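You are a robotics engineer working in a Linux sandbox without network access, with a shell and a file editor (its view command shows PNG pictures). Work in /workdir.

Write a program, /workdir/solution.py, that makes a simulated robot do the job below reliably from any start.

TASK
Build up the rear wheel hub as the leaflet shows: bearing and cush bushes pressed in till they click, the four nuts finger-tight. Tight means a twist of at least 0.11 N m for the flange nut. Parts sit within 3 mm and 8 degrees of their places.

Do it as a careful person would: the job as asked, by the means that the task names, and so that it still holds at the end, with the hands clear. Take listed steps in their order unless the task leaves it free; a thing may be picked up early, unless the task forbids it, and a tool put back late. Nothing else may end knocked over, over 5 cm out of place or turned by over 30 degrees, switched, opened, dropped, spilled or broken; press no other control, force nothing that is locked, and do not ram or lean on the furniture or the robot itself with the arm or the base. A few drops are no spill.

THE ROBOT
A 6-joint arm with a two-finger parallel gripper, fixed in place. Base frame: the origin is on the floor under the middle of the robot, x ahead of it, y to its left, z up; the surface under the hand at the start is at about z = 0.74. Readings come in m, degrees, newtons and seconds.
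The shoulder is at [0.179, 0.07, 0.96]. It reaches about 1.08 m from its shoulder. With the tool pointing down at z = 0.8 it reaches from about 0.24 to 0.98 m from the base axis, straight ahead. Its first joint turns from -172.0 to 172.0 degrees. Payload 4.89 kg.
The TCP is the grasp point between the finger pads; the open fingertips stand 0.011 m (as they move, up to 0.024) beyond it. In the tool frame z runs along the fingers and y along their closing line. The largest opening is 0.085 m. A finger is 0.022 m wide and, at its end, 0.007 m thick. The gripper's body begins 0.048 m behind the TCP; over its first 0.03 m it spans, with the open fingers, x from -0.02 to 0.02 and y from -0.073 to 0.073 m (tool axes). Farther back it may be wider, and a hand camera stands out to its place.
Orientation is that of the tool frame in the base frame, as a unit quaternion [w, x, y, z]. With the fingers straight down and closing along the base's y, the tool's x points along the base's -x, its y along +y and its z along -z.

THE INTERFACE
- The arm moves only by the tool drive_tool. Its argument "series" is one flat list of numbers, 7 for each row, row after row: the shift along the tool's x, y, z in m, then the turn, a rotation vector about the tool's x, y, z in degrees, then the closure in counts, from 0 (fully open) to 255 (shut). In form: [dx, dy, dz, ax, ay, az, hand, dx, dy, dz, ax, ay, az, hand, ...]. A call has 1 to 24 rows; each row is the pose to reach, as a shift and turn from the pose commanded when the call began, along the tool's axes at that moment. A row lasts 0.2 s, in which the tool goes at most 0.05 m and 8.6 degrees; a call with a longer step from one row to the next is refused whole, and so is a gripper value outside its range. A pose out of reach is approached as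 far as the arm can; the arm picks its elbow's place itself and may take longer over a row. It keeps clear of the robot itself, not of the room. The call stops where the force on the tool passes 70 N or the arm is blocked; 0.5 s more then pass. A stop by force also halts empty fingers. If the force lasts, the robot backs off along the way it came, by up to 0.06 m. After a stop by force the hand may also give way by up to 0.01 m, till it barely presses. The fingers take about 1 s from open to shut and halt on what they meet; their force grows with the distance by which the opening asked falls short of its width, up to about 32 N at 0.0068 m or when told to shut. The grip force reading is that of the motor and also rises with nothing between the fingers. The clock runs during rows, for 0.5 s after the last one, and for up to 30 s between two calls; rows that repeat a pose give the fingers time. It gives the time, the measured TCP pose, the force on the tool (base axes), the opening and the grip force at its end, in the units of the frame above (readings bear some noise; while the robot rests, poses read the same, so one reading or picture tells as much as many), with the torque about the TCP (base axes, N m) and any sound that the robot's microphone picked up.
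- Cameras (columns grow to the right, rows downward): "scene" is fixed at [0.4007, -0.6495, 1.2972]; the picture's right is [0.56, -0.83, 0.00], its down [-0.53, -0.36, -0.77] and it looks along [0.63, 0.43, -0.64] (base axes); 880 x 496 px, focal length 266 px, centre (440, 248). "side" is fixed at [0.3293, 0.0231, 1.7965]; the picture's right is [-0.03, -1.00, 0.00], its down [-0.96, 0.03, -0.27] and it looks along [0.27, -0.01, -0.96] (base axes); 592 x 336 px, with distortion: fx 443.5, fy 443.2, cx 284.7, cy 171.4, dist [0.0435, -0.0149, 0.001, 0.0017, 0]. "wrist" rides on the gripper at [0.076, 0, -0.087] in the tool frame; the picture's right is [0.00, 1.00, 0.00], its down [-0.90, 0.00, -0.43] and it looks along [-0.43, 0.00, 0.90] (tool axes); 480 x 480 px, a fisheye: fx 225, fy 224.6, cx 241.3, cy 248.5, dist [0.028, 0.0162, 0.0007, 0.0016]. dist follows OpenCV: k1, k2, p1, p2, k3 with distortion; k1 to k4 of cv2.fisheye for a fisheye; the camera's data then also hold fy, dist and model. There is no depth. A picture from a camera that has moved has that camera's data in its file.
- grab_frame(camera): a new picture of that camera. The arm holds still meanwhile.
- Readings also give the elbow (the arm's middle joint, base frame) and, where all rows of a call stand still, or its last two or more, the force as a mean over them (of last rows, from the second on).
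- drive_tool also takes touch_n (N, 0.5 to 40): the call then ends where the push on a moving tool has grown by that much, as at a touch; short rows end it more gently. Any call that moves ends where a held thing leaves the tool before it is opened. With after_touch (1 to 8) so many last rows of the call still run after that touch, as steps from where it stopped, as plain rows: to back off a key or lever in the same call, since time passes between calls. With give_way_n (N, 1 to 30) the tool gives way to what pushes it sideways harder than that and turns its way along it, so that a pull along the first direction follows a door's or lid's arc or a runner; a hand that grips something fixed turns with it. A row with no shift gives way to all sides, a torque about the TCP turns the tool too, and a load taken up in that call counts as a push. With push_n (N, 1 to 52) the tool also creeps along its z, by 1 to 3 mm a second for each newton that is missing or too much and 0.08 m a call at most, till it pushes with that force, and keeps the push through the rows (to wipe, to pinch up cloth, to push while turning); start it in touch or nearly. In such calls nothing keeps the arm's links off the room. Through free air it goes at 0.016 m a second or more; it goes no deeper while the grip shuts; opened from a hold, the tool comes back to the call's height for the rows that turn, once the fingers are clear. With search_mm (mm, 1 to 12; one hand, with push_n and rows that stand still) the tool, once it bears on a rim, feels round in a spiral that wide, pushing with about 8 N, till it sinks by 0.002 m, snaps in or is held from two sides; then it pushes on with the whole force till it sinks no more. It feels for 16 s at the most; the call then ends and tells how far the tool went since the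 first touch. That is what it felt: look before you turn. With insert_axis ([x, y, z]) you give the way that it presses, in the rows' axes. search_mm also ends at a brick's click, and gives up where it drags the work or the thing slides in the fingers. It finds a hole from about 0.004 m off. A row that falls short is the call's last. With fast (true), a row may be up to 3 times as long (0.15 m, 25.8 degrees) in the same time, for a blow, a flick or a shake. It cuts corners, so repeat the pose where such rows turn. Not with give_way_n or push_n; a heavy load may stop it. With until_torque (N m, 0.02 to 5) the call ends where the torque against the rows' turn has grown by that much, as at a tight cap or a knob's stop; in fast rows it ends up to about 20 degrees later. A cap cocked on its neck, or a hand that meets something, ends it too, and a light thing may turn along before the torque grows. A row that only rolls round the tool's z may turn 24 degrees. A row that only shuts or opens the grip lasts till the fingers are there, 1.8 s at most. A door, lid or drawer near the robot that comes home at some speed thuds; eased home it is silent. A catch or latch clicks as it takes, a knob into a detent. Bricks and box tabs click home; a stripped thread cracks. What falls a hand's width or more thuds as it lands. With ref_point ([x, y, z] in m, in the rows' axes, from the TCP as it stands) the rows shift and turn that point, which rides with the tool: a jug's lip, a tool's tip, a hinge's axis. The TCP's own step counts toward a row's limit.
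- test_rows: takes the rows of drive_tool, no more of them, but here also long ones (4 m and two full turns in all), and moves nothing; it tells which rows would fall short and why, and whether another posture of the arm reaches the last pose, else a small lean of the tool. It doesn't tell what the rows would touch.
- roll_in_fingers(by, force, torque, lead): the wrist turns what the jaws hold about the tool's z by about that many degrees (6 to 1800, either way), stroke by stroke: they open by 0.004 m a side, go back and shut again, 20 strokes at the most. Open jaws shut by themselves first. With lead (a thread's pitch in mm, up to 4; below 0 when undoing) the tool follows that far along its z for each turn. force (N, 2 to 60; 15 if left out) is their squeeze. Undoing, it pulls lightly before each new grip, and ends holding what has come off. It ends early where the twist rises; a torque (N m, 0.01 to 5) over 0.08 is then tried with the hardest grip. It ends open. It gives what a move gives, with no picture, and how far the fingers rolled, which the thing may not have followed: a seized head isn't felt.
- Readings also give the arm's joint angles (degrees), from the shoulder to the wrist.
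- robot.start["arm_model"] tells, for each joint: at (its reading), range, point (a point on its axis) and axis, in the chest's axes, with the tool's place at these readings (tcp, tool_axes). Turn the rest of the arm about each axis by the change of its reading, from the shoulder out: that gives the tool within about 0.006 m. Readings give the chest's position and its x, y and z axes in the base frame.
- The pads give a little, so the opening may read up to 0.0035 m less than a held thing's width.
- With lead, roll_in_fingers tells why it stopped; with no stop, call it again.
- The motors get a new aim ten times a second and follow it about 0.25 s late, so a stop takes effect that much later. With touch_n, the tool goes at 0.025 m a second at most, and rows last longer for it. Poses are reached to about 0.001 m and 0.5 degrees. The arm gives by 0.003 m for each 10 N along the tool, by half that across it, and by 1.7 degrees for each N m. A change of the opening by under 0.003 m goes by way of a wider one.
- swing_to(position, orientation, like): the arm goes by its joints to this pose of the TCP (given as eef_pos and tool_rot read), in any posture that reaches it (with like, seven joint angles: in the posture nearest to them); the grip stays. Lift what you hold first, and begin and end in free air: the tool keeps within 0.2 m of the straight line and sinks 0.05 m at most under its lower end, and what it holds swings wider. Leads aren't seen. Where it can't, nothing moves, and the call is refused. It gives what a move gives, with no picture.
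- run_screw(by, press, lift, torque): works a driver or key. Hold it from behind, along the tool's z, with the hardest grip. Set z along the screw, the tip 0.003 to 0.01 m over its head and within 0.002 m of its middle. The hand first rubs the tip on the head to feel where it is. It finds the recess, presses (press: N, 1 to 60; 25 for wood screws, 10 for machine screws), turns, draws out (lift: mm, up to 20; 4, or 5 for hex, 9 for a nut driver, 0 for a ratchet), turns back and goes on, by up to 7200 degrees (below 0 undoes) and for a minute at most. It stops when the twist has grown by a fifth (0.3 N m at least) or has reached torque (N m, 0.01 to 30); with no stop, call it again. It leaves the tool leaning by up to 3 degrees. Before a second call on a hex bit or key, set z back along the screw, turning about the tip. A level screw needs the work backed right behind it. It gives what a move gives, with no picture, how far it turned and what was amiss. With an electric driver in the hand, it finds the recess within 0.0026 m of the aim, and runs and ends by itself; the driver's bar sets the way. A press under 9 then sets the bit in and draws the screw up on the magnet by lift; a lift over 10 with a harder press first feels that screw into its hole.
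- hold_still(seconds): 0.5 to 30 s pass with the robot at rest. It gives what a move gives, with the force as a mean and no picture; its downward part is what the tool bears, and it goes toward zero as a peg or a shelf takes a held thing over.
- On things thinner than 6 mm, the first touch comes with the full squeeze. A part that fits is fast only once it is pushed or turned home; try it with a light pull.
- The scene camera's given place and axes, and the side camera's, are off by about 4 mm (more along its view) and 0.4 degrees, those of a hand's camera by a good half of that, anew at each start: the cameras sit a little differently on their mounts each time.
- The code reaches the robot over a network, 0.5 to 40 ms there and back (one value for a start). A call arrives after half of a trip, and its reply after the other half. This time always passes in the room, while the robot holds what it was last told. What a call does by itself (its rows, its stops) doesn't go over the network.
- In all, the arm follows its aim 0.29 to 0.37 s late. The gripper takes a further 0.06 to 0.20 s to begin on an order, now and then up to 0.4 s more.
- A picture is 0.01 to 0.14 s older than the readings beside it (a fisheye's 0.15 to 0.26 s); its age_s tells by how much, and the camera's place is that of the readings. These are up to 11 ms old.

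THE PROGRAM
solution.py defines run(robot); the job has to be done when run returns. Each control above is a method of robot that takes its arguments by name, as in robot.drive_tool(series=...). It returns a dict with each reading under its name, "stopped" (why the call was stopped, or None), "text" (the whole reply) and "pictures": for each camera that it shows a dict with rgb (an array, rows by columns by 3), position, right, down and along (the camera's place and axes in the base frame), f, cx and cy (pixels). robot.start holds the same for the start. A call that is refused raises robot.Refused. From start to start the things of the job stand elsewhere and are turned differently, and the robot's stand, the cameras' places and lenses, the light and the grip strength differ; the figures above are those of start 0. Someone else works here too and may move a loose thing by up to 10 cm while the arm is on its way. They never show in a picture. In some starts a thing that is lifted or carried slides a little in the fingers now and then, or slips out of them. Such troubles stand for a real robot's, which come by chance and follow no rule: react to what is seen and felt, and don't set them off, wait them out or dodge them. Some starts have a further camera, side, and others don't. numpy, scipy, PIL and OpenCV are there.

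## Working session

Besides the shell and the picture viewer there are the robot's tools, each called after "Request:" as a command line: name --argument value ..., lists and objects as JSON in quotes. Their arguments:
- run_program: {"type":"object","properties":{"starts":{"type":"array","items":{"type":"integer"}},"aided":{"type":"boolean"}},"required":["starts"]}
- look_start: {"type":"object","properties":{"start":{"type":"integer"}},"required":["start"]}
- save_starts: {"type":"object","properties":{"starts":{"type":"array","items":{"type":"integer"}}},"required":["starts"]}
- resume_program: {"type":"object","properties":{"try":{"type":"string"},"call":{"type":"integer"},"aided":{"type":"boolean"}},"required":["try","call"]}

Start 0 reads:
clock: 0.0
eef_pos: [0.3624, -0.2474, 1.021]
tool_rot: [0.0, 0.0, 1.0, 0.0]
contact_force: [0.3, 0.7, 0.0]
torque: [-0.01, 0.0, -0.02]
opening: 0.085
grasp_force: 0.0
joint angles: [-59.3, -15.0, 0.0, 120.9, 105.9, 90.0, -59.3]
elbow: [0.0105, 0.0962, 1.3744]
chest position: [-0.0001, -0.0, 0.9601]
chest axes: [[1.0, 0.0, 0.0], [0.0, 1.0, 0.0], [0.0, 0.0, 1.0]]
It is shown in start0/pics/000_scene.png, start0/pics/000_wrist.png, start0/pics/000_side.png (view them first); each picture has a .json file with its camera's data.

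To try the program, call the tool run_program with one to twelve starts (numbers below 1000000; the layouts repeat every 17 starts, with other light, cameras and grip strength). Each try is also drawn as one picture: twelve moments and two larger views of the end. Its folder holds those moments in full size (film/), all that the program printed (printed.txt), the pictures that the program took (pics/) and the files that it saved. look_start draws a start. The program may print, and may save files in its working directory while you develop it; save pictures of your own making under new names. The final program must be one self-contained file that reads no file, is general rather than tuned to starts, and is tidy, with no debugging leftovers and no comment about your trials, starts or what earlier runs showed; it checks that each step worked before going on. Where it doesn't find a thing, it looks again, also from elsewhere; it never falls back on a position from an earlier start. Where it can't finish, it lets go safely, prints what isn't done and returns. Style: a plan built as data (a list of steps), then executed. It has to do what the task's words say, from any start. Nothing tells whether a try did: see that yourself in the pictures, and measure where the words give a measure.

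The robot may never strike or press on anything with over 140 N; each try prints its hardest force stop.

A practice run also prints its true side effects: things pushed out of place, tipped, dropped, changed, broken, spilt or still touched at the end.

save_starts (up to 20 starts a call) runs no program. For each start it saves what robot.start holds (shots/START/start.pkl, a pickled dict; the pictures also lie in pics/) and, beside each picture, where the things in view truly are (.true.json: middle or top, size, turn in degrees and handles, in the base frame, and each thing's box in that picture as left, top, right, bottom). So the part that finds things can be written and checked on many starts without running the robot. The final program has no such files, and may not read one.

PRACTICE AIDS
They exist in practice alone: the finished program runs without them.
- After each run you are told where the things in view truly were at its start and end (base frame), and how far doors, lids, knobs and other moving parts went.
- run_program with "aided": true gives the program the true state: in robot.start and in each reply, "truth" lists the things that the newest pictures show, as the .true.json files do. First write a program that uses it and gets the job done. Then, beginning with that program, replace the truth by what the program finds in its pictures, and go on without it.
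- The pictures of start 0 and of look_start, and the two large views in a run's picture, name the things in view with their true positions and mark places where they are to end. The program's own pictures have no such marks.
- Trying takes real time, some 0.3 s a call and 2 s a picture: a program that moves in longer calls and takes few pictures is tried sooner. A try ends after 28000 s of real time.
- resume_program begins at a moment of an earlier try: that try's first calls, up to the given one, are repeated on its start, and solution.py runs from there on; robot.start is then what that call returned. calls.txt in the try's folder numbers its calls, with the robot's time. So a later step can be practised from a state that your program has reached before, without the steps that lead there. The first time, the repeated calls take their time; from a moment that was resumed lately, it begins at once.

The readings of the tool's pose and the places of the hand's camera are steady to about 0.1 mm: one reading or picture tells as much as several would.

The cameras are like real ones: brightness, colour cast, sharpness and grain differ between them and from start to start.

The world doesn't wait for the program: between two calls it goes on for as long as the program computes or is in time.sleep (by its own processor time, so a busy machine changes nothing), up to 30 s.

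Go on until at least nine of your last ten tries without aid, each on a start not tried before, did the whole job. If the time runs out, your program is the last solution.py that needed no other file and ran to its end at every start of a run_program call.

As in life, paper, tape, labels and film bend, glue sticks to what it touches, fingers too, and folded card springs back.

```bash
cd /workdir; ls -laR . | head -50; for f in start0/pics/*.json; do echo $f; cat $f; echo; done; nproc; free -g; python3 -c "import cv2, numpy, scipy; print(cv2.__version__, numpy.__version__, scipy.__version__)"; pip list 2>/dev/null
```

```text
.:
total 16
drwxr-xr-x  4 agent agent 4096 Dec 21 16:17 .
drwxr-xr-x 22 root  root  4096 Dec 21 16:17 ..
drwxr-xr-x  2 agent agent 4096 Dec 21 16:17 pics
drwxr-xr-x  3 agent agent 4096 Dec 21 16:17 start0

./pics:
total 8
drwxr-xr-x 2 agent agent 4096 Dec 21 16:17 .
drwxr-xr-x 4 agent agent 4096 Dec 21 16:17 ..

./start0:
total 12
drwxr-xr-x 3 agent agent 4096 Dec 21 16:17 .
drwxr-xr-x 4 agent agent 4096 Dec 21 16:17 ..
drwxr-xr-x 2 agent agent 4096 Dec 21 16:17 pics

./start0/pics:
total 1252
drwxr-xr-x 2 agent agent   4096 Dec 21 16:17 .
drwxr-xr-x 3 agent agent   4096 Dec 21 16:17 ..
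-rw-r--r-- 1 agent agent    199 Jan  1  1970 000_scene.json
-rw-r--r-- 1 agent agent 661427 Jan  1  1970 000_scene.png
-rw-r--r-- 1 agent agent    276 Jan  1  1970 000_side.json
-rw-r--r-- 1 agent agent 305361 Jan  1  1970 000_side.png
-rw-r--r-- 1 agent agent    270 Jan  1  1970 000_wrist.json
-rw-r--r-- 1 agent agent 287009 Jan  1  1970 000_wrist.png
start0/pics/000_scene.json
{"position": [0.4007, -0.6495, 1.2972], "right": [0.5612, -0.8277, 0.0], "down": [-0.5317, -0.3605, -0.7664], "along": [0.6343, 0.4301, -0.6424], "f": 265.9, "cx": 440.0, "cy": 248.0, "age_s": 0.034}
start0/pics/000_side.json
{"position": [0.3293, 0.0231, 1.7965], "right": [-0.0286, -0.9996, 0.0], "down": [-0.9614, 0.0275, -0.2739], "along": [0.2738, -0.0078, -0.9618], "f": 443.5, "cx": 284.7, "cy": 171.4, "fy": 443.2, "dist": [0.0435, -0.0149, 0.001, 0.0017, 0], "model": "radial", "age_s": 0.056}
start0/pics/000_wrist.json
{"position": [0.2864, -0.2475, 1.108], "right": [-0.0008, 1.0, -0.0005], "down": [0.9029, 0.001, 0.4298], "along": [0.4298, -0.0002, -0.9029], "f": 225.0, "cx": 241.3, "cy": 248.5, "fy": 224.6, "dist": [0.028, 0.0162, 0.0007, 0.0016], "model": "fisheye", "age_s": 0.215}
2
               total        used        free      shared  buff/cache   available
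Mem:               3           0           3           0           0           3
Swap:              0           0           0
4.12.0 2.3.5 1.16.1
```

View /workdir/start0/pics/000_scene.png

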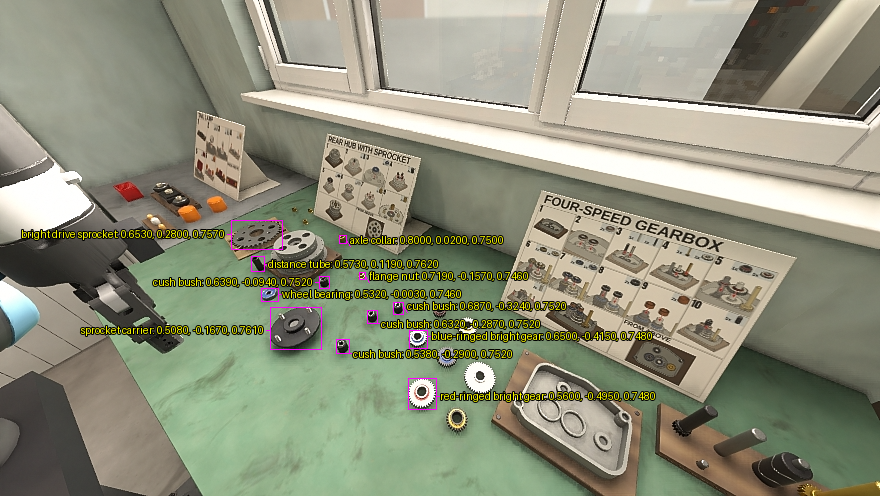

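View /workdir/start0/pics/000_wrist.png

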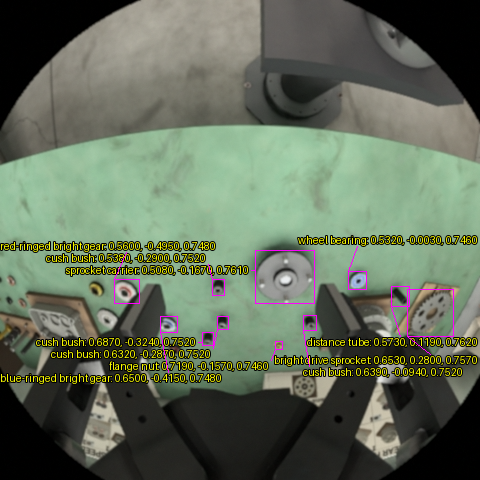

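View /workdir/start0/pics/000_side.png

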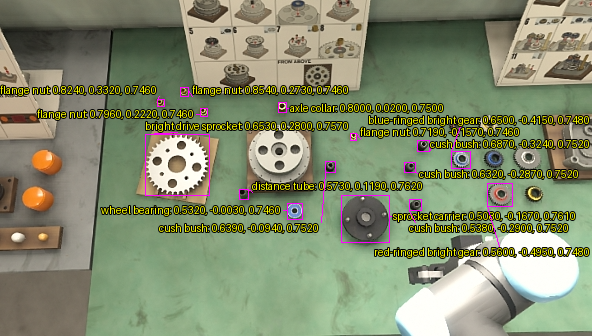

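Request:
save_starts --starts '[0,1,2,3,4,5,6,7,8,9,10,11,12,13,14,15,16]'

```text
shots/0: start.pkl, pics/000_scene.true.json, pics/000_wrist.true.json, pics/000_side.true.json
shots/1: start.pkl, pics/000_scene.true.json, pics/000_wrist.true.json, pics/000_side.true.json
shots/2: start.pkl, pics/000_scene.true.json, pics/000_wrist.true.json, pics/000_side.true.json
shots/3: start.pkl, pics/000_scene.true.json, pics/000_wrist.true.json, pics/000_side.true.json
shots/4: start.pkl, pics/000_scene.true.json, pics/000_wrist.true.json, pics/000_side.true.json
shots/5: start.pkl, pics/000_scene.true.json, pics/000_wrist.true.json, pics/000_side.true.json
shots/6: start.pkl, pics/000_scene.true.json, pics/000_wrist.true.json, pics/000_side.true.json
shots/7: start.pkl, pics/000_scene.true.json, pics/000_wrist.true.json, pics/000_side.true.json
shots/8: start.pkl, pics/000_scene.true.json, pics/000_wrist.true.json, pics/000_side.true.json
shots/9: start.pkl, pics/000_scene.true.json, pics/000_wrist.true.json, pics/000_side.true.json
shots/10: start.pkl, pics/000_scene.true.json, pics/000_wrist.true.json, pics/000_side.true.json
shots/11: start.pkl, pics/000_scene.true.json, pics/000_wrist.true.json, pics/000_side.true.json
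shots/12: start.pkl, pics/000_scene.true.json, pics/000_wrist.true.json, pics/000_side.true.json
shots/13: start.pkl, pics/000_scene.true.json, pics/000_wrist.true.json, pics/000_side.true.json
shots/14: start.pkl, pics/000_scene.true.json, pics/000_wrist.true.json, pics/000_side.true.json
shots/15: start.pkl, pics/000_scene.true.json, pics/000_wrist.true.json, pics/000_side.true.json
shots/16: start.pkl, pics/000_scene.true.json, pics/000_wrist.true.json, pics/000_side.true.json
```

```bash
cd /workdir; ls -R shots | head -40; cat shots/0/pics/*.true.json
```

```text
shots:
0
1
10
11
12
13
14
15
16
2
3
4
5
6
7
8
9

shots/0:
pics
start.pkl

shots/0/pics:
000_scene.json
000_scene.png
000_scene.true.json
000_side.json
000_side.png
000_side.true.json
000_wrist.json
000_wrist.png
000_wrist.true.json

shots/1:
pics
start.pkl

shots/1/pics:
000_scene.json
{"time_s": 0.0, "things": [{"name": "distance tube", "centre": [0.573, 0.119, 0.762], "size": [0.018, 0.018, 0.045], "yaw": 179.0, "tilt": 0, "foot_top_z": [0.74, 0.785], "box": [251, 256, 264, 271]}, {"name": "sprocket carrier", "centre": [0.508, -0.167, 0.761], "size": [0.108, 0.108, 0.042], "yaw": 142.0, "tilt": 0, "foot_top_z": [0.74, 0.782], "box": [270, 307, 321, 349]}, {"name": "bright drive sprocket", "centre": [0.653, 0.28, 0.757], "size": [0.146, 0.146, 0.006], "yaw": -101.0, "tilt": 0, "foot_top_z": [0.754, 0.76], "box": [231, 220, 282, 249]}, {"name": "axle collar", "centre": [0.8, 0.02, 0.75], "size": [0.02, 0.02, 0.02], "yaw": -29.0, "tilt": 0, "foot_top_z": [0.74, 0.76], "box": [339, 235, 346, 243]}, {"name": "wheel bearing", "centre": [0.532, -0.003, 0.746], "size": [0.037, 0.037, 0.012], "yaw": 23.0, "tilt": 0, "foot_top_z": [0.74, 0.752], "box": [261, 288, 278, 301]}, {"name": "cush bush", "centre": [0.632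, -0.287, 0.752], "size": [0.022, 0.022, 0.024], "yaw": 141.0, "tilt": 0, "foot_top_z": [0.74, 0.764], "box": [367, 310, 377, 323]}, {"name": "cush bush", "centre": [0.639, -0.094, 0.752], "size": [0.022, 0.022, 0.024], "yaw": -60.0, "tilt": 0, "foot_top_z": [0.74, 0.764], "box": [319, 276, 329, 288]}, {"name": "cush bush", "centre": [0.538, -0.29, 0.752], "size": [0.022, 0.022, 0.024], "yaw": 73.0, "tilt": 0, "foot_top_z": [0.74, 0.764], "box": [336, 339, 349, 353]}, {"name": "cush bush", "centre": [0.687, -0.324, 0.752], "size": [0.022, 0.022, 0.024], "yaw": 177.0, "tilt": 0, "foot_top_z": [0.74, 0.764], "box": [393, 302, 403, 314]}, {"name": "flange nut", "centre": [0.796, 0.222, 0.746], "size": [0.018, 0.018, 0.012], "yaw": 138.0, "tilt": 0, "foot_top_z": [0.74, 0.752]}, {"name": "flange nut", "centre": [0.824, 0.332, 0.746], "size": [0.018, 0.018, 0.012], "yaw": 76.0, "tilt": 0, "foot_top_z": [0.74, 0.752]}, {"name": "flange nut", "centre": [0.854, 0.273, 0.746], "size": [0.018, 0.018, 0.012], "yaw": -118.0, "tilt": 0, "foot_top_z": [0.74, 0.752]}, {"name": "flange nut", "centre": [0.719, -0.157, 0.746], "size": [0.018, 0.018, 0.012], "yaw": -147.0, "tilt": 0, "foot_top_z": [0.74, 0.752], "box": [359, 272, 365, 279]}, {"name": "red-ringed bright gear", "centre": [0.56, -0.495, 0.748], "size": [0.05, 0.05, 0.015], "yaw": -90.0, "tilt": 0, "foot_top_z": [0.74, 0.755], "box": [408, 378, 436, 409]}, {"name": "blue-ringed bright gear", "centre": [0.65, -0.415, 0.748], "size": [0.038, 0.038, 0.015], "yaw": -90.0, "tilt": 0, "foot_top_z": [0.74, 0.755], "box": [409, 330, 427, 348]}]}{"time_s": 0.0, "things": [{"name": "distance tube", "centre": [0.573, 0.119, 0.762], "size": [0.018, 0.018, 0.045], "yaw": 179.0, "tilt": 0, "foot_top_z": [0.74, 0.785], "box": [239, 189, 248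, 199]}, {"name": "sprocket carrier", "centre": [0.508, -0.167, 0.761], "size": [0.108, 0.108, 0.042], "yaw": 142.0, "tilt": 0, "foot_top_z": [0.74, 0.782], "box": [341, 195, 389, 242]}, {"name": "bright drive sprocket", "centre": [0.653, 0.28, 0.757], "size": [0.146, 0.146, 0.006], "yaw": -101.0, "tilt": 0, "foot_top_z": [0.754, 0.76], "box": [145, 134, 209, 195]}, {"name": "axle collar", "centre": [0.8, 0.02, 0.75], "size": [0.02, 0.02, 0.02], "yaw": -29.0, "tilt": 0, "foot_top_z": [0.74, 0.76], "box": [278, 102, 286, 112]}, {"name": "wheel bearing", "centre": [0.532, -0.003, 0.746], "size": [0.037, 0.037, 0.012], "yaw": 23.0, "tilt": 0, "foot_top_z": [0.74, 0.752], "box": [287, 203, 302, 219]}, {"name": "cush bush", "centre": [0.632, -0.287, 0.752], "size": [0.022, 0.022, 0.024], "yaw": 141.0, "tilt": 0, "foot_top_z": [0.74, 0.764], "box": [404, 162, 415, 172]}, {"name": "cush bush", "centre": [0.639, -0.094, 0.752], "size": [0.022, 0.022, 0.024], "yaw": -60.0, "tilt": 0, "foot_top_z": [0.74, 0.764], "box": [325, 161, 335, 172]}, {"name": "cush bush", "centre": [0.538, -0.29, 0.752], "size": [0.022, 0.022, 0.024], "yaw": 73.0, "tilt": 0, "foot_top_z": [0.74, 0.764], "box": [409, 199, 421, 210]}, {"name": "cush bush", "centre": [0.687, -0.324, 0.752], "size": [0.022, 0.022, 0.024], "yaw": 177.0, "tilt": 0, "foot_top_z": [0.74, 0.764], "box": [417, 140, 429, 151]}, {"name": "flange nut", "centre": [0.796, 0.222, 0.746], "size": [0.018, 0.018, 0.012], "yaw": 138.0, "tilt": 0, "foot_top_z": [0.74, 0.752], "box": [200, 108, 207, 116]}, {"name": "flange nut", "centre": [0.824, 0.332, 0.746], "size": [0.018, 0.018, 0.012], "yaw": 76.0, "tilt": 0, "foot_top_z": [0.74, 0.752], "box": [157, 99, 164, 106]}, {"name": "flange nut", "centre": [0.854, 0.273, 0.746], "size": [0.018,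 0.018, 0.012], "yaw": -118.0, "tilt": 0, "foot_top_z": [0.74, 0.752], "box": [180, 87, 188, 96]}, {"name": "flange nut", "centre": [0.719, -0.157, 0.746], "size": [0.018, 0.018, 0.012], "yaw": -147.0, "tilt": 0, "foot_top_z": [0.74, 0.752], "box": [350, 133, 356, 140]}, {"name": "red-ringed bright gear", "centre": [0.56, -0.495, 0.748], "size": [0.05, 0.05, 0.015], "yaw": -90.0, "tilt": 0, "foot_top_z": [0.74, 0.755], "box": [487, 183, 512, 206]}, {"name": "blue-ringed bright gear", "centre": [0.65, -0.415, 0.748], "size": [0.038, 0.038, 0.015], "yaw": -90.0, "tilt": 0, "foot_top_z": [0.74, 0.755], "box": [451, 151, 470, 168]}]}{"time_s": 0.0, "things": [{"name": "distance tube", "centre": [0.573, 0.119, 0.762], "size": [0.018, 0.018, 0.045], "yaw": 179.0, "tilt": 0, "foot_top_z": [0.74, 0.785], "box": [391, 286, 409, 306]}, {"name": "sprocket carrier", "centre": [0.508, -0.167, 0.761], "size": [0.108, 0.108, 0.042], "yaw": 142.0, "tilt": 0, "foot_top_z": [0.74, 0.782], "box": [255, 250, 314, 303]}, {"name": "bright drive sprocket", "centre": [0.653, 0.28, 0.757], "size": [0.146, 0.146, 0.006], "yaw": -101.0, "tilt": 0, "foot_top_z": [0.754, 0.76], "box": [407, 289, 453, 336]}, {"name": "axle collar", "centre": [0.8, 0.02, 0.75], "size": [0.02, 0.02, 0.02], "yaw": -29.0, "tilt": 0, "foot_top_z": [0.74, 0.76]}, {"name": "wheel bearing", "centre": [0.532, -0.003, 0.746], "size": [0.037, 0.037, 0.012], "yaw": 23.0, "tilt": 0, "foot_top_z": [0.74, 0.752], "box": [348, 271, 366, 289]}, {"name": "cush bush", "centre": [0.632, -0.287, 0.752], "size": [0.022, 0.022, 0.024], "yaw": 141.0, "tilt": 0, "foot_top_z": [0.74, 0.764], "box": [217, 316, 228, 329]}, {"name": "cush bush", "centre": [0.639, -0.094, 0.752], "size": [0.022, 0.022, 0.024], "yaw": -60.0, "tilt": 0, "foot_top_z":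 [0.74, 0.764], "box": [303, 315, 316, 330]}, {"name": "cush bush", "centre": [0.538, -0.29, 0.752], "size": [0.022, 0.022, 0.024], "yaw": 73.0, "tilt": 0, "foot_top_z": [0.74, 0.764], "box": [212, 279, 224, 295]}, {"name": "cush bush", "centre": [0.687, -0.324, 0.752], "size": [0.022, 0.022, 0.024], "yaw": 177.0, "tilt": 0, "foot_top_z": [0.74, 0.764], "box": [202, 332, 213, 345]}, {"name": "flange nut", "centre": [0.796, 0.222, 0.746], "size": [0.018, 0.018, 0.012], "yaw": 138.0, "tilt": 0, "foot_top_z": [0.74, 0.752]}, {"name": "flange nut", "centre": [0.824, 0.332, 0.746], "size": [0.018, 0.018, 0.012], "yaw": 76.0, "tilt": 0, "foot_top_z": [0.74, 0.752]}, {"name": "flange nut", "centre": [0.854, 0.273, 0.746], "size": [0.018, 0.018, 0.012], "yaw": -118.0, "tilt": 0, "foot_top_z": [0.74, 0.752]}, {"name": "flange nut", "centre": [0.719, -0.157, 0.746], "size": [0.018, 0.018, 0.012], "yaw": -147.0, "tilt": 0, "foot_top_z": [0.74, 0.752], "box": [275, 341, 282, 349]}, {"name": "red-ringed bright gear", "centre": [0.56, -0.495, 0.748], "size": [0.05, 0.05, 0.015], "yaw": -90.0, "tilt": 0, "foot_top_z": [0.74, 0.755], "box": [114, 279, 139, 303]}, {"name": "blue-ringed bright gear", "centre": [0.65, -0.415, 0.748], "size": [0.038, 0.038, 0.015], "yaw": -90.0, "tilt": 0, "foot_top_z": [0.74, 0.755], "box": [160, 316, 177, 332]}]}
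```

```bash
cd /workdir; cat > show_start.py <<'E'
import pickle,sys,numpy as np
d=pickle.load(open('shots/0/start.pkl','rb'))
def sh(d,ind=0):
    for k,v in d.items():
        if isinstance(v,dict):
            print(' '*ind+k); sh(v,ind+2)
        elif isinstance(v,np.ndarray): print(' '*ind+k,v.shape,v.dtype, v if v.size<10 else '')
        else: print(' '*ind+k,repr(v))
sh(d)
E
python3 show_start.py
python3 - <<'E'
import json,glob
for s in range(17):
    print('start',s, glob.glob(f'/workdir/shots/{s}/pics/*.png').__len__())
    seen={}
    for f in glob.glob(f'/workdir/shots/{s}/pics/*.true.json'):
        for t in json.load(open(f))['things']:
            seen[(t['name'],tuple(t['centre']))]=t
    for k,t in sorted(seen.items()):
        print('   ',t['name'],t['centre'],t['size'],t['yaw'],t['tilt'],{a:b for a,b in t.items() if a not in('name','centre','size','yaw','tilt','box','foot_top_z')})
E
```

```text
stopped None
text 'clock: 0.0\neef_pos: [0.3624, -0.2474, 1.021]\ntool_rot: [0.0, 0.0, 1.0, 0.0]\ncontact_force: [0.3, 0.7, 0.0]\ntorque: [-0.01, 0.0, -0.02]\nopening: 0.085\ngrasp_force: 0.0\njoint angles: [-59.3, -15.0, 0.0, 120.9, 105.9, 90.0, -59.3]\nelbow: [0.0105, 0.0962, 1.3744]\nchest position: [-0.0001, -0.0, 0.9601]\nchest axes: [[1.0, 0.0, 0.0], [0.0, 1.0, 0.0], [0.0, 0.0, 1.0]]'
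clock 0.0
eef_pos [0.3624, -0.2474, 1.021]
tool_rot [0.0, 0.0, 1.0, 0.0]
contact_force [0.3, 0.7, 0.0]
torque [-0.01, 0.0, -0.02]
opening 0.085
grasp_force 0.0
joint angles [-59.3, -15.0, 0.0, 120.9, 105.9, 90.0, -59.3]
elbow [0.0105, 0.0962, 1.3744]
chest position [-0.0001, -0.0, 0.9601]
chest axes [[1.0, 0.0, 0.0], [0.0, 1.0, 0.0], [0.0, 0.0, 1.0]]
pictures
  scene
    position (3,) float64 [ 0.4007 -0.6495  1.2972]
    right (3,) float64 [ 0.5612 -0.8277  0.    ]
    down (3,) float64 [-0.5317 -0.3605 -0.7664]
    along (3,) float64 [ 0.6343  0.4301 -0.6424]
    f 265.9
    cx 440.0
    cy 248.0
    age_s 0.034
    rgb (496, 880, 3) uint8 
  wrist
    position (3,) float64 [ 0.2864 -0.2475  1.108 ]
    right (3,) float64 [-8.e-04  1.e+00 -5.e-04]
    down (3,) float64 [0.9029 0.001  0.4298]
    along (3,) float64 [ 4.298e-01 -2.000e-04 -9.029e-01]
    f 225.0
    cx 241.3
    cy 248.5
    fy 224.6
    dist (4,) float64 [0.028  0.0162 0.0007 0.0016]
    model 'fisheye'
    age_s 0.215
    rgb (480, 480, 3) uint8 
  side
    position (3,) float64 [0.3293 0.0231 1.7965]
    right (3,) float64 [-0.0286 -0.9996  0.    ]
    down (3,) float64 [-0.9614  0.0275 -0.2739]
    along (3,) float64 [ 0.2738 -0.0078 -0.9618]
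    f 443.5
    cx 284.7
    cy 171.4
    fy 443.2
    dist (5,) float64 [ 0.0435 -0.0149  0.001   0.0017  0.    ]
    model 'radial'
    age_s 0.056
    rgb (336, 592, 3) uint8 
arm_model
  at [-59.35, -15.0, 0.0, 120.93, 105.93, 90.0, -59.35]
  range [[-170.0, 170.0], [-95.0, 112.0], [0.0, 0.0], [2.0, 164.0], [-66.0, 273.0], [-170.0, 170.0], [-175.0, 175.0]]
  point [[0.06, 0.0, 0.0], [0.1787, 0.0704, 0.0], [0.1787, 0.0704, 0.0], [0.0099, 0.0982, 0.4105], [0.2021, -0.2261, 0.3029], [0.3114, -0.1613, 0.3029], [0.3624, -0.2474, 0.2029]]
  axis [[0.0, 0.0, 1.0], [0.8603, 0.5098, 0.0], [0.0, 0.0, 0.0], [0.8603, 0.5098, 0.0], [-0.8603, -0.5098, 0.0], [-0.5098, 0.8603, 0.0], [0.0, 0.0, -1.0]]
  slides [False, False, False, False, False, False, False]
  tcp [0.3624, -0.2474, 0.0609]
  tool_axes [[-1.0, 0.0001, 0.0], [0.0001, 1.0, 0.0], [0.0, 0.0, -1.0]]
start 0 3
    axle collar [0.8, 0.02, 0.75] [0.02, 0.02, 0.02] -29.0 0 {}
    blue-ringed bright gear [0.65, -0.415, 0.748] [0.038, 0.038, 0.015] -90.0 0 {}
    bright drive sprocket [0.653, 0.28, 0.757] [0.146, 0.146, 0.006] -101.0 0 {}
    cush bush [0.538, -0.29, 0.752] [0.022, 0.022, 0.024] 73.0 0 {}
    cush bush [0.632, -0.287, 0.752] [0.022, 0.022, 0.024] 141.0 0 {}
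    cush bush [0.639, -0.094, 0.752] [0.022, 0.022, 0.024] -60.0 0 {}
    cush bush [0.687, -0.324, 0.752] [0.022, 0.022, 0.024] 177.0 0 {}
    distance tube [0.573, 0.119, 0.762] [0.018, 0.018, 0.045] 179.0 0 {}
    flange nut [0.719, -0.157, 0.746] [0.018, 0.018, 0.012] -147.0 0 {}
    flange nut [0.796, 0.222, 0.746] [0.018, 0.018, 0.012] 138.0 0 {}
    flange nut [0.824, 0.332, 0.746] [0.018, 0.018, 0.012] 76.0 0 {}
    flange nut [0.854, 0.273, 0.746] [0.018, 0.018, 0.012] -118.0 0 {}
    red-ringed bright gear [0.56, -0.495, 0.748] [0.05, 0.05, 0.015] -90.0 0 {}
    sprocket carrier [0.508, -0.167, 0.761] [0.108, 0.108, 0.042] 142.0 0 {}
    wheel bearing [0.532, -0.003, 0.746] [0.037, 0.037, 0.012] 23.0 0 {}
start 1 3
    axle collar [0.593, -0.592, 0.75] [0.02, 0.02, 0.02] 72.0 0 {}
    bright drive sprocket [0.546, -0.267, 0.757] [0.146, 0.146, 0.006] -147.0 0 {}
    cush bush [0.232, -0.407, 0.752] [0.022, 0.022, 0.024] -166.0 0 {}
    cush bush [0.261, -0.569, 0.752] [0.022, 0.022, 0.024] -154.0 0 {}
    cush bush [0.336, -0.509, 0.752] [0.022, 0.022, 0.024] -43.0 0 {}
    cush bush [0.347, -0.605, 0.752] [0.022, 0.022, 0.024] 66.0 0 {}
    distance tube [0.345, -0.835, 0.762] [0.018, 0.018, 0.045] -142.0 0 {}
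    flange nut [0.366, -0.43, 0.746] [0.018, 0.018, 0.012] -46.0 0 {}
    flange nut [0.608, -0.463, 0.746] [0.018, 0.018, 0.012] -24.0 0 {}
    flange nut [0.658, -0.42, 0.746] [0.018, 0.018, 0.012] -58.0 0 {}
    flange nut [0.778, -0.259, 0.746] [0.018, 0.018, 0.012] -86.0 0 {}
    sprocket board [0.546, -0.267, 0.747] [0.17, 0.17, 0.014] -147.0 0 {}
    sprocket carrier [0.39, -0.728, 0.761] [0.108, 0.108, 0.042] -157.0 0 {}
    wheel bearing [0.626, -0.554, 0.746] [0.037, 0.037, 0.012] -49.0 0 {}
start 2 3
    axle collar [0.749, -0.154, 0.75] [0.02, 0.02, 0.02] 135.0 0 {}
    bright drive sprocket [0.708, 0.207, 0.757] [0.146, 0.146, 0.006] -62.0 0 {}
    cush bush [0.644, -0.233, 0.752] [0.022, 0.022, 0.024] -23.0 0 {}
    cush bush [0.658, 0.028, 0.752] [0.022, 0.022, 0.024] 4.0 0 {}
    cush bush [0.808, -0.388, 0.752] [0.022, 0.022, 0.024] 90.0 0 {}
    cush bush [0.951, -0.043, 0.752] [0.022, 0.022, 0.024] -23.0 0 {}
    distance tube [0.774, -0.214, 0.762] [0.018, 0.018, 0.045] -150.0 0 {}
    flange nut [0.865, 0.203, 0.746] [0.018, 0.018, 0.012] 39.0 0 {}
    flange nut [0.868, 0.257, 0.746] [0.018, 0.018, 0.012] 140.0 0 {}
    flange nut [0.904, 0.131, 0.746] [0.018, 0.018, 0.012] 63.0 0 {}
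    flange nut [0.908, 0.079, 0.746] [0.018, 0.018, 0.012] -124.0 0 {}
    sprocket carrier [0.885, -0.234, 0.761] [0.108, 0.108, 0.042] -69.0 0 {}
    wheel bearing [0.94, -0.112, 0.746] [0.037, 0.037, 0.012] 96.0 0 {}
start 3 3
    axle collar [0.284, -0.554, 0.75] [0.02, 0.02, 0.02] -64.0 0 {}
    bright drive sprocket [0.661, -0.298, 0.757] [0.146, 0.146, 0.006] -136.0 0 {}
    cush bush [0.22, -0.433, 0.752] [0.022, 0.022, 0.024] 138.0 0 {}
    cush bush [0.308, -0.728, 0.752] [0.022, 0.022, 0.024] 7.0 0 {}
    cush bush [0.387, -0.311, 0.752] [0.022, 0.022, 0.024] -8.0 0 {}
    cush bush [0.59, -0.565, 0.752] [0.022, 0.022, 0.024] -142.0 0 {}
    distance tube [0.437, -0.33, 0.762] [0.018, 0.018, 0.045] 15.0 0 {}
    flange nut [0.543, -0.341, 0.746] [0.018, 0.018, 0.012] 56.0 0 {}
    flange nut [0.66, -0.486, 0.746] [0.018, 0.018, 0.012] -21.0 0 {}
    flange nut [0.889, -0.432, 0.746] [0.018, 0.018, 0.012] 147.0 0 {}
    flange nut [0.921, -0.308, 0.746] [0.018, 0.018, 0.012] 25.0 0 {}
    sprocket carrier [0.427, -0.629, 0.761] [0.108, 0.108, 0.042] -111.0 0 {}
    wheel bearing [0.391, -0.418, 0.746] [0.037, 0.037, 0.012] -87.0 0 {}
start 4 3
    axle collar [0.029, -0.604, 0.75] [0.02, 0.02, 0.02] -44.0 0 {}
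    bright drive sprocket [0.545, -0.441, 0.757] [0.146, 0.146, 0.006] -127.0 0 {}
    cush bush [0.163, -0.632, 0.752] [0.022, 0.022, 0.024] -5.0 0 {}
    cush bush [0.29, -0.847, 0.752] [0.022, 0.022, 0.024] -152.0 0 {}
    cush bush [0.338, -0.684, 0.752] [0.022, 0.022, 0.024] -79.0 0 {}
    cush bush [0.487, -0.703, 0.752] [0.022, 0.022, 0.024] 100.0 0 {}
    distance tube [0.28, -0.616, 0.762] [0.018, 0.018, 0.045] -9.0 0 {}
    flange nut [0.295, -0.535, 0.746] [0.018, 0.018, 0.012] -178.0 0 {}
    flange nut [0.427, -0.726, 0.746] [0.018, 0.018, 0.012] -58.0 0 {}
    flange nut [0.72, -0.395, 0.746] [0.018, 0.018, 0.012] -142.0 0 {}
    indicator bulb [0.679, -0.078, 0.762] [0.015, 0.015, 0.031] -135.0 0 {}
    indicator lens [0.76, -0.124, 0.765] [0.05, 0.05, 0.05] -135.0 0 {}
    sprocket board [0.545, -0.441, 0.747] [0.17, 0.17, 0.014] -127.0 0 {}
    sprocket carrier [0.238, -0.731, 0.761] [0.108, 0.108, 0.042] -110.0 0 {}
    stop lamp bulb [0.718, -0.039, 0.765] [0.02, 0.02, 0.037] -135.0 0 {}
    wheel bearing [0.126, -0.824, 0.746] [0.037, 0.037, 0.012] -142.0 0 {}
start 5 3
    axle collar [0.189, -0.639, 0.75] [0.02, 0.02, 0.02] -82.0 0 {}
    blue-ringed bright gear [0.237, -0.753, 0.748] [0.038, 0.038, 0.015] -135.0 0 {}
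    bright drive sprocket [0.723, -0.327, 0.757] [0.146, 0.146, 0.006] -132.0 0 {}
    cush bush [0.284, -0.637, 0.752] [0.022, 0.022, 0.024] -81.0 0 {}
    cush bush [0.324, -0.295, 0.752] [0.022, 0.022, 0.024] 110.0 0 {}
    cush bush [0.41, -0.379, 0.752] [0.022, 0.022, 0.024] -94.0 0 {}
    cush bush [0.581, -0.283, 0.752] [0.022, 0.022, 0.024] 121.0 0 {}
    distance tube [0.523, -0.625, 0.762] [0.018, 0.018, 0.045] -41.0 0 {}
    flange nut [0.449, -0.417, 0.746] [0.018, 0.018, 0.012] -40.0 0 {}
    flange nut [0.453, -0.504, 0.746] [0.018, 0.018, 0.012] 46.0 0 {}
    flange nut [0.461, -0.315, 0.746] [0.018, 0.018, 0.012] 37.0 0 {}
    flange nut [0.698, -0.492, 0.746] [0.018, 0.018, 0.012] 126.0 0 {}
    sprocket carrier [0.363, -0.562, 0.761] [0.108, 0.108, 0.042] -38.0 0 {}
    wheel bearing [0.376, -0.708, 0.746] [0.037, 0.037, 0.012] 55.0 0 {}
start 6 3
    axle collar [0.566, -0.61, 0.75] [0.02, 0.02, 0.02] -116.0 0 {}
    blue-ringed bright gear [0.131, -0.859, 0.748] [0.038, 0.038, 0.015] -135.0 0 {}
    blue-ringed dark gear [0.074, -0.916, 0.748] [0.041, 0.041, 0.015] -135.0 0 {}
    bright drive sprocket [0.544, -0.345, 0.757] [0.146, 0.146, 0.006] -140.0 0 {}
    cush bush [0.099, -0.557, 0.752] [0.022, 0.022, 0.024] -157.0 0 {}
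    cush bush [0.247, -0.43, 0.752] [0.022, 0.022, 0.024] 98.0 0 {}
    cush bush [0.337, -0.633, 0.752] [0.022, 0.022, 0.024] 172.0 0 {}
    cush bush [0.465, -0.741, 0.752] [0.022, 0.022, 0.024] -173.0 0 {}
    distance tube [0.43, -0.427, 0.762] [0.018, 0.018, 0.045] 36.0 0 {}
    flange nut [0.341, -0.408, 0.746] [0.018, 0.018, 0.012] 137.0 0 {}
    flange nut [0.555, -0.654, 0.746] [0.018, 0.018, 0.012] 48.0 0 {}
    flange nut [0.58, -0.482, 0.746] [0.018, 0.018, 0.012] -129.0 0 {}
    flange nut [0.741, -0.361, 0.746] [0.018, 0.018, 0.012] -142.0 0 {}
    red-ringed bright gear [0.011, -0.852, 0.748] [0.05, 0.05, 0.015] -135.0 0 {}
    sprocket carrier [0.362, -0.779, 0.761] [0.108, 0.108, 0.042] -141.0 0 {}
    wheel bearing [0.231, -0.597, 0.746] [0.037, 0.037, 0.012] 56.0 0 {}
start 7 3
    axle collar [0.518, -0.666, 0.75] [0.02, 0.02, 0.02] -165.0 0 {}
    bright drive sprocket [0.562, -0.356, 0.757] [0.146, 0.146, 0.006] -126.0 0 {}
    cush bush [0.195, -0.85, 0.752] [0.022, 0.022, 0.024] -114.0 0 {}
    cush bush [0.241, -0.777, 0.752] [0.022, 0.022, 0.024] -122.0 0 {}
    cush bush [0.249, -0.842, 0.752] [0.022, 0.022, 0.024] -161.0 0 {}
    cush bush [0.409, -0.414, 0.752] [0.022, 0.022, 0.024] -28.0 0 {}
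    distance tube [0.365, -0.484, 0.762] [0.018, 0.018, 0.045] 122.0 0 {}
    flange nut [0.683, -0.51, 0.746] [0.018, 0.018, 0.012] 46.0 0 {}
    flange nut [0.691, -0.28, 0.746] [0.018, 0.018, 0.012] -52.0 0 {}
    flange nut [0.724, -0.335, 0.746] [0.018, 0.018, 0.012] 14.0 0 {}
    flange nut [0.791, -0.347, 0.746] [0.018, 0.018, 0.012] 40.0 0 {}
    sprocket board [0.562, -0.356, 0.747] [0.17, 0.17, 0.014] -126.0 0 {}
    sprocket carrier [0.368, -0.754, 0.761] [0.108, 0.108, 0.042] -144.0 0 {}
    wheel bearing [0.564, -0.59, 0.746] [0.037, 0.037, 0.012] -36.0 0 {}
start 8 3
    axle collar [0.408, -0.597, 0.75] [0.02, 0.02, 0.02] -29.0 0 {}
    bright drive sprocket [0.638, -0.397, 0.757] [0.146, 0.146, 0.006] -128.0 0 {}
    cush bush [0.23, -0.67, 0.752] [0.022, 0.022, 0.024] -70.0 0 {}
    cush bush [0.296, -0.66, 0.752] [0.022, 0.022, 0.024] -142.0 0 {}
    cush bush [0.302, -0.801, 0.752] [0.022, 0.022, 0.024] 12.0 0 {}
    cush bush [0.313, -0.542, 0.752] [0.022, 0.022, 0.024] -14.0 0 {}
    distance tube [0.574, -0.674, 0.762] [0.018, 0.018, 0.045] 161.0 0 {}
    flange nut [0.495, -0.657, 0.746] [0.018, 0.018, 0.012] -175.0 0 {}
    flange nut [0.663, -0.588, 0.746] [0.018, 0.018, 0.012] 31.0 0 {}
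    flange nut [0.757, -0.481, 0.746] [0.018, 0.018, 0.012] 103.0 0 {}
    flange nut [0.771, -0.321, 0.746] [0.018, 0.018, 0.012] -32.0 0 {}
    sprocket carrier [0.428, -0.77, 0.761] [0.108, 0.108, 0.042] -134.0 0 {}
    wheel bearing [0.395, -0.661, 0.746] [0.037, 0.037, 0.012] 54.0 0 {}
start 9 3
    axle collar [0.808, -0.155, 0.75] [0.02, 0.02, 0.02] -175.0 0 {}
    bright drive sprocket [0.545, 0.137, 0.757] [0.146, 0.146, 0.006] -93.0 0 {}
    cush bush [0.589, -0.486, 0.752] [0.022, 0.022, 0.024] 138.0 0 {}
    cush bush [0.642, -0.24, 0.752] [0.022, 0.022, 0.024] 47.0 0 {}
    cush bush [0.678, -0.394, 0.752] [0.022, 0.022, 0.024] -19.0 0 {}
    cush bush [0.815, -0.396, 0.752] [0.022, 0.022, 0.024] -71.0 0 {}
    distance tube [0.479, -0.356, 0.762] [0.018, 0.018, 0.045] -106.0 0 {}
    flange nut [0.5, -0.207, 0.746] [0.018, 0.018, 0.012] 51.0 0 {}
    flange nut [0.7, 0.137, 0.746] [0.018, 0.018, 0.012] -87.0 0 {}
    flange nut [0.716, 0.055, 0.746] [0.018, 0.018, 0.012] -89.0 0 {}
    flange nut [0.807, -0.065, 0.746] [0.018, 0.018, 0.012] 110.0 0 {}
    sprocket carrier [0.736, -0.247, 0.761] [0.108, 0.108, 0.042] -93.0 0 {}
    wheel bearing [0.503, -0.014, 0.746] [0.037, 0.037, 0.012] 63.0 0 {}
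start 10 3
    axle collar [0.108, -0.867, 0.75] [0.02, 0.02, 0.02] -174.0 0 {}
    blue-ringed dark gear [0.074, -0.986, 0.748] [0.041, 0.041, 0.015] -135.0 0 {}
    bright drive sprocket [0.662, -0.496, 0.757] [0.146, 0.146, 0.006] -135.0 0 {}
    cush bush [0.253, -0.65, 0.752] [0.022, 0.022, 0.024] 136.0 0 {}
    cush bush [0.335, -0.701, 0.752] [0.022, 0.022, 0.024] -165.0 0 {}
    cush bush [0.4, -0.503, 0.752] [0.022, 0.022, 0.024] -43.0 0 {}
    cush bush [0.469, -0.787, 0.752] [0.022, 0.022, 0.024] -83.0 0 {}
    distance tube [0.519, -0.534, 0.762] [0.018, 0.018, 0.045] 45.0 0 {}
    flange nut [0.57, -0.713, 0.746] [0.018, 0.018, 0.012] 29.0 0 {}
    flange nut [0.596, -0.668, 0.746] [0.018, 0.018, 0.012] -128.0 0 {}
    flange nut [0.745, -0.585, 0.746] [0.018, 0.018, 0.012] -107.0 0 {}
    flange nut [0.802, -0.655, 0.746] [0.018, 0.018, 0.012] 100.0 0 {}
    red-ringed bright gear [0.011, -0.923, 0.748] [0.05, 0.05, 0.015] -135.0 0 {}
    sprocket carrier [0.358, -0.861, 0.761] [0.108, 0.108, 0.042] -120.0 0 {}
    wheel bearing [0.241, -0.736, 0.746] [0.037, 0.037, 0.012] 20.0 0 {}
    yellow-ringed dark gear [-0.046, -0.979, 0.748] [0.035, 0.035, 0.015] -135.0 0 {}
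start 11 3
    axle collar [0.777, 0.244, 0.75] [0.02, 0.02, 0.02] -64.0 0 {}
    bright drive sprocket [0.517, 0.397, 0.757] [0.146, 0.146, 0.006] -34.0 0 {}
    cush bush [0.688, 0.092, 0.752] [0.022, 0.022, 0.024] 174.0 0 {}
    cush bush [0.796, 0.345, 0.752] [0.022, 0.022, 0.024] -89.0 0 {}
    cush bush [0.799, 0.417, 0.752] [0.022, 0.022, 0.024] 126.0 0 {}
    cush bush [0.811, 0.068, 0.752] [0.022, 0.022, 0.024] -157.0 0 {}
    distance tube [0.746, 0.387, 0.762] [0.018, 0.018, 0.045] -170.0 0 {}
    flange nut [0.417, 0.492, 0.746] [0.018, 0.018, 0.012] -19.0 0 {}
    flange nut [0.573, 0.226, 0.746] [0.018, 0.018, 0.012] -38.0 0 {}
    flange nut [0.587, 0.671, 0.746] [0.018, 0.018, 0.012] 7.0 0 {}
    flange nut [0.699, 0.741, 0.746] [0.018, 0.018, 0.012] 118.0 0 {}
    sprocket carrier [0.939, 0.215, 0.761] [0.108, 0.108, 0.042] -50.0 0 {}
    wheel bearing [1.089, 0.24, 0.746] [0.037, 0.037, 0.012] -37.0 0 {}
start 12 3
    axle collar [0.938, 0.116, 0.75] [0.02, 0.02, 0.02] -8.0 0 {}
    bright drive sprocket [0.701, 0.246, 0.757] [0.146, 0.146, 0.006] -110.0 0 {}
    cush bush [0.73, -0.317, 0.752] [0.022, 0.022, 0.024] 12.0 0 {}
    cush bush [0.758, -0.141, 0.752] [0.022, 0.022, 0.024] -35.0 0 {}
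    cush bush [0.762, -0.252, 0.752] [0.022, 0.022, 0.024] 79.0 0 {}
    cush bush [0.842, -0.249, 0.752] [0.022, 0.022, 0.024] 17.0 0 {}
    distance tube [0.632, -0.073, 0.762] [0.018, 0.018, 0.045] 117.0 0 {}
    flange nut [0.65, 0.075, 0.746] [0.018, 0.018, 0.012] 120.0 0 {}
    flange nut [0.872, 0.335, 0.746] [0.018, 0.018, 0.012] 89.0 0 {}
    flange nut [0.94, 0.03, 0.746] [0.018, 0.018, 0.012] 133.0 0 {}
    flange nut [0.948, 0.069, 0.746] [0.018, 0.018, 0.012] -104.0 0 {}
    sprocket board [0.701, 0.246, 0.747] [0.17, 0.17, 0.014] -110.0 0 {}
    sprocket carrier [0.847, -0.154, 0.761] [0.108, 0.108, 0.042] 89.0 0 {}
    wheel bearing [0.912, -0.315, 0.746] [0.037, 0.037, 0.012] 155.0 0 {}
start 13 3
    axle collar [0.284, -0.663, 0.75] [0.02, 0.02, 0.02] 164.0 0 {}
    bright drive sprocket [0.675, -0.343, 0.757] [0.146, 0.146, 0.006] -135.0 0 {}
    cush bush [0.246, -0.72, 0.752] [0.022, 0.022, 0.024] -76.0 0 {}
    cush bush [0.33, -0.497, 0.752] [0.022, 0.022, 0.024] -138.0 0 {}
    cush bush [0.503, -0.858, 0.752] [0.022, 0.022, 0.024] -30.0 0 {}
    cush bush [0.543, -0.38, 0.752] [0.022, 0.022, 0.024] -50.0 0 {}
    distance tube [0.622, -0.628, 0.762] [0.018, 0.018, 0.045] 84.0 0 {}
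    flange nut [0.387, -0.541, 0.746] [0.018, 0.018, 0.012] -145.0 0 {}
    flange nut [0.717, -0.462, 0.746] [0.018, 0.018, 0.012] 146.0 0 {}
    flange nut [0.756, -0.433, 0.746] [0.018, 0.018, 0.012] 67.0 0 {}
    flange nut [0.854, -0.312, 0.746] [0.018, 0.018, 0.012] -132.0 0 {}
    indicator bulb [0.82, -0.007, 0.762] [0.015, 0.015, 0.031] -135.0 0 {}
    sprocket board [0.675, -0.343, 0.747] [0.17, 0.17, 0.014] -135.0 0 {}
    sprocket carrier [0.499, -0.703, 0.761] [0.108, 0.108, 0.042] -106.0 0 {}
    stop lamp bulb [0.859, 0.032, 0.765] [0.02, 0.02, 0.037] -135.0 0 {}
    wheel bearing [0.364, -0.448, 0.746] [0.037, 0.037, 0.012] -80.0 0 {}
start 14 3
    axle collar [0.162, -0.482, 0.75] [0.02, 0.02, 0.02] 164.0 0 {}
    bright drive sprocket [0.623, -0.325, 0.757] [0.146, 0.146, 0.006] -131.0 0 {}
    cush bush [0.191, -0.665, 0.752] [0.022, 0.022, 0.024] 163.0 0 {}
    cush bush [0.245, -0.372, 0.752] [0.022, 0.022, 0.024] -145.0 0 {}
    cush bush [0.312, -0.446, 0.752] [0.022, 0.022, 0.024] 17.0 0 {}
    cush bush [0.462, -0.626, 0.752] [0.022, 0.022, 0.024] -88.0 0 {}
    distance tube [0.507, -0.694, 0.762] [0.018, 0.018, 0.045] 144.0 0 {}
    flange nut [0.365, -0.391, 0.746] [0.018, 0.018, 0.012] -154.0 0 {}
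    flange nut [0.397, -0.432, 0.746] [0.018, 0.018, 0.012] 43.0 0 {}
    flange nut [0.744, -0.196, 0.746] [0.018, 0.018, 0.012] 149.0 0 {}
    flange nut [0.826, -0.321, 0.746] [0.018, 0.018, 0.012] -6.0 0 {}
    sprocket board [0.623, -0.325, 0.747] [0.17, 0.17, 0.014] -131.0 0 {}
    sprocket carrier [0.357, -0.683, 0.761] [0.108, 0.108, 0.042] -38.0 0 {}
    wheel bearing [0.708, -0.463, 0.746] [0.037, 0.037, 0.012] -11.0 0 {}
start 15 3
    axle collar [0.632, -0.637, 0.75] [0.02, 0.02, 0.02] -174.0 0 {}
    blue-ringed bright gear [0.237, -0.824, 0.748] [0.038, 0.038, 0.015] -135.0 0 {}
    bright drive sprocket [0.74, -0.382, 0.757] [0.146, 0.146, 0.006] -135.0 0 {}
    cush bush [0.294, -0.594, 0.752] [0.022, 0.022, 0.024] -156.0 0 {}
    cush bush [0.297, -0.707, 0.752] [0.022, 0.022, 0.024] -172.0 0 {}
    cush bush [0.364, -0.491, 0.752] [0.022, 0.022, 0.024] 39.0 0 {}
    cush bush [0.437, -0.59, 0.752] [0.022, 0.022, 0.024] -168.0 0 {}
    distance tube [0.491, -0.617, 0.762] [0.018, 0.018, 0.045] -48.0 0 {}
    flange nut [0.663, -0.593, 0.746] [0.018, 0.018, 0.012] -130.0 0 {}
    flange nut [0.678, -0.484, 0.746] [0.018, 0.018, 0.012] 136.0 0 {}
    flange nut [0.849, -0.483, 0.746] [0.018, 0.018, 0.012] 144.0 0 {}
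    flange nut [0.898, -0.323, 0.746] [0.018, 0.018, 0.012] 93.0 0 {}
    red-ringed bright gear [0.117, -0.817, 0.748] [0.05, 0.05, 0.015] -135.0 0 {}
    sprocket carrier [0.44, -0.765, 0.761] [0.108, 0.108, 0.042] -39.0 0 {}
    wheel bearing [0.38, -0.379, 0.746] [0.037, 0.037, 0.012] 77.0 0 {}
    yellow-ringed dark gear [0.06, -0.873, 0.748] [0.035, 0.035, 0.015] -135.0 0 {}
start 16 3
    axle collar [0.559, 0.271, 0.75] [0.02, 0.02, 0.02] 174.0 0 {}
    bright drive sprocket [0.249, 0.52, 0.757] [0.146, 0.146, 0.006] -18.0 0 {}
    cush bush [0.476, 0.237, 0.752] [0.022, 0.022, 0.024] -18.0 0 {}
    cush bush [0.661, 0.424, 0.752] [0.022, 0.022, 0.024] -53.0 0 {}
    cush bush [0.662, 0.364, 0.752] [0.022, 0.022, 0.024] 145.0 0 {}
    cush bush [0.664, 0.128, 0.752] [0.022, 0.022, 0.024] -107.0 0 {}
    distance tube [0.63, 0.297, 0.762] [0.018, 0.018, 0.045] -113.0 0 {}
    flange nut [0.353, 0.392, 0.746] [0.018, 0.018, 0.012] 101.0 0 {}
    flange nut [0.483, 0.633, 0.746] [0.018, 0.018, 0.012] -75.0 0 {}
    flange nut [0.542, 0.541, 0.746] [0.018, 0.018, 0.012] -132.0 0 {}
    flange nut [0.63, 0.46, 0.746] [0.018, 0.018, 0.012] 37.0 0 {}
    hub leaflet [0.632, 0.69, 0.873] [0.42, 0.193, 0.265] -40.0 0 {}
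    sprocket board [0.249, 0.52, 0.747] [0.17, 0.17, 0.014] -18.0 0 {}
    sprocket carrier [0.799, 0.335, 0.761] [0.108, 0.108, 0.042] 161.0 0 {}
    wheel bearing [0.578, 0.346, 0.746] [0.037, 0.037, 0.012] 106.0 0 {}
```

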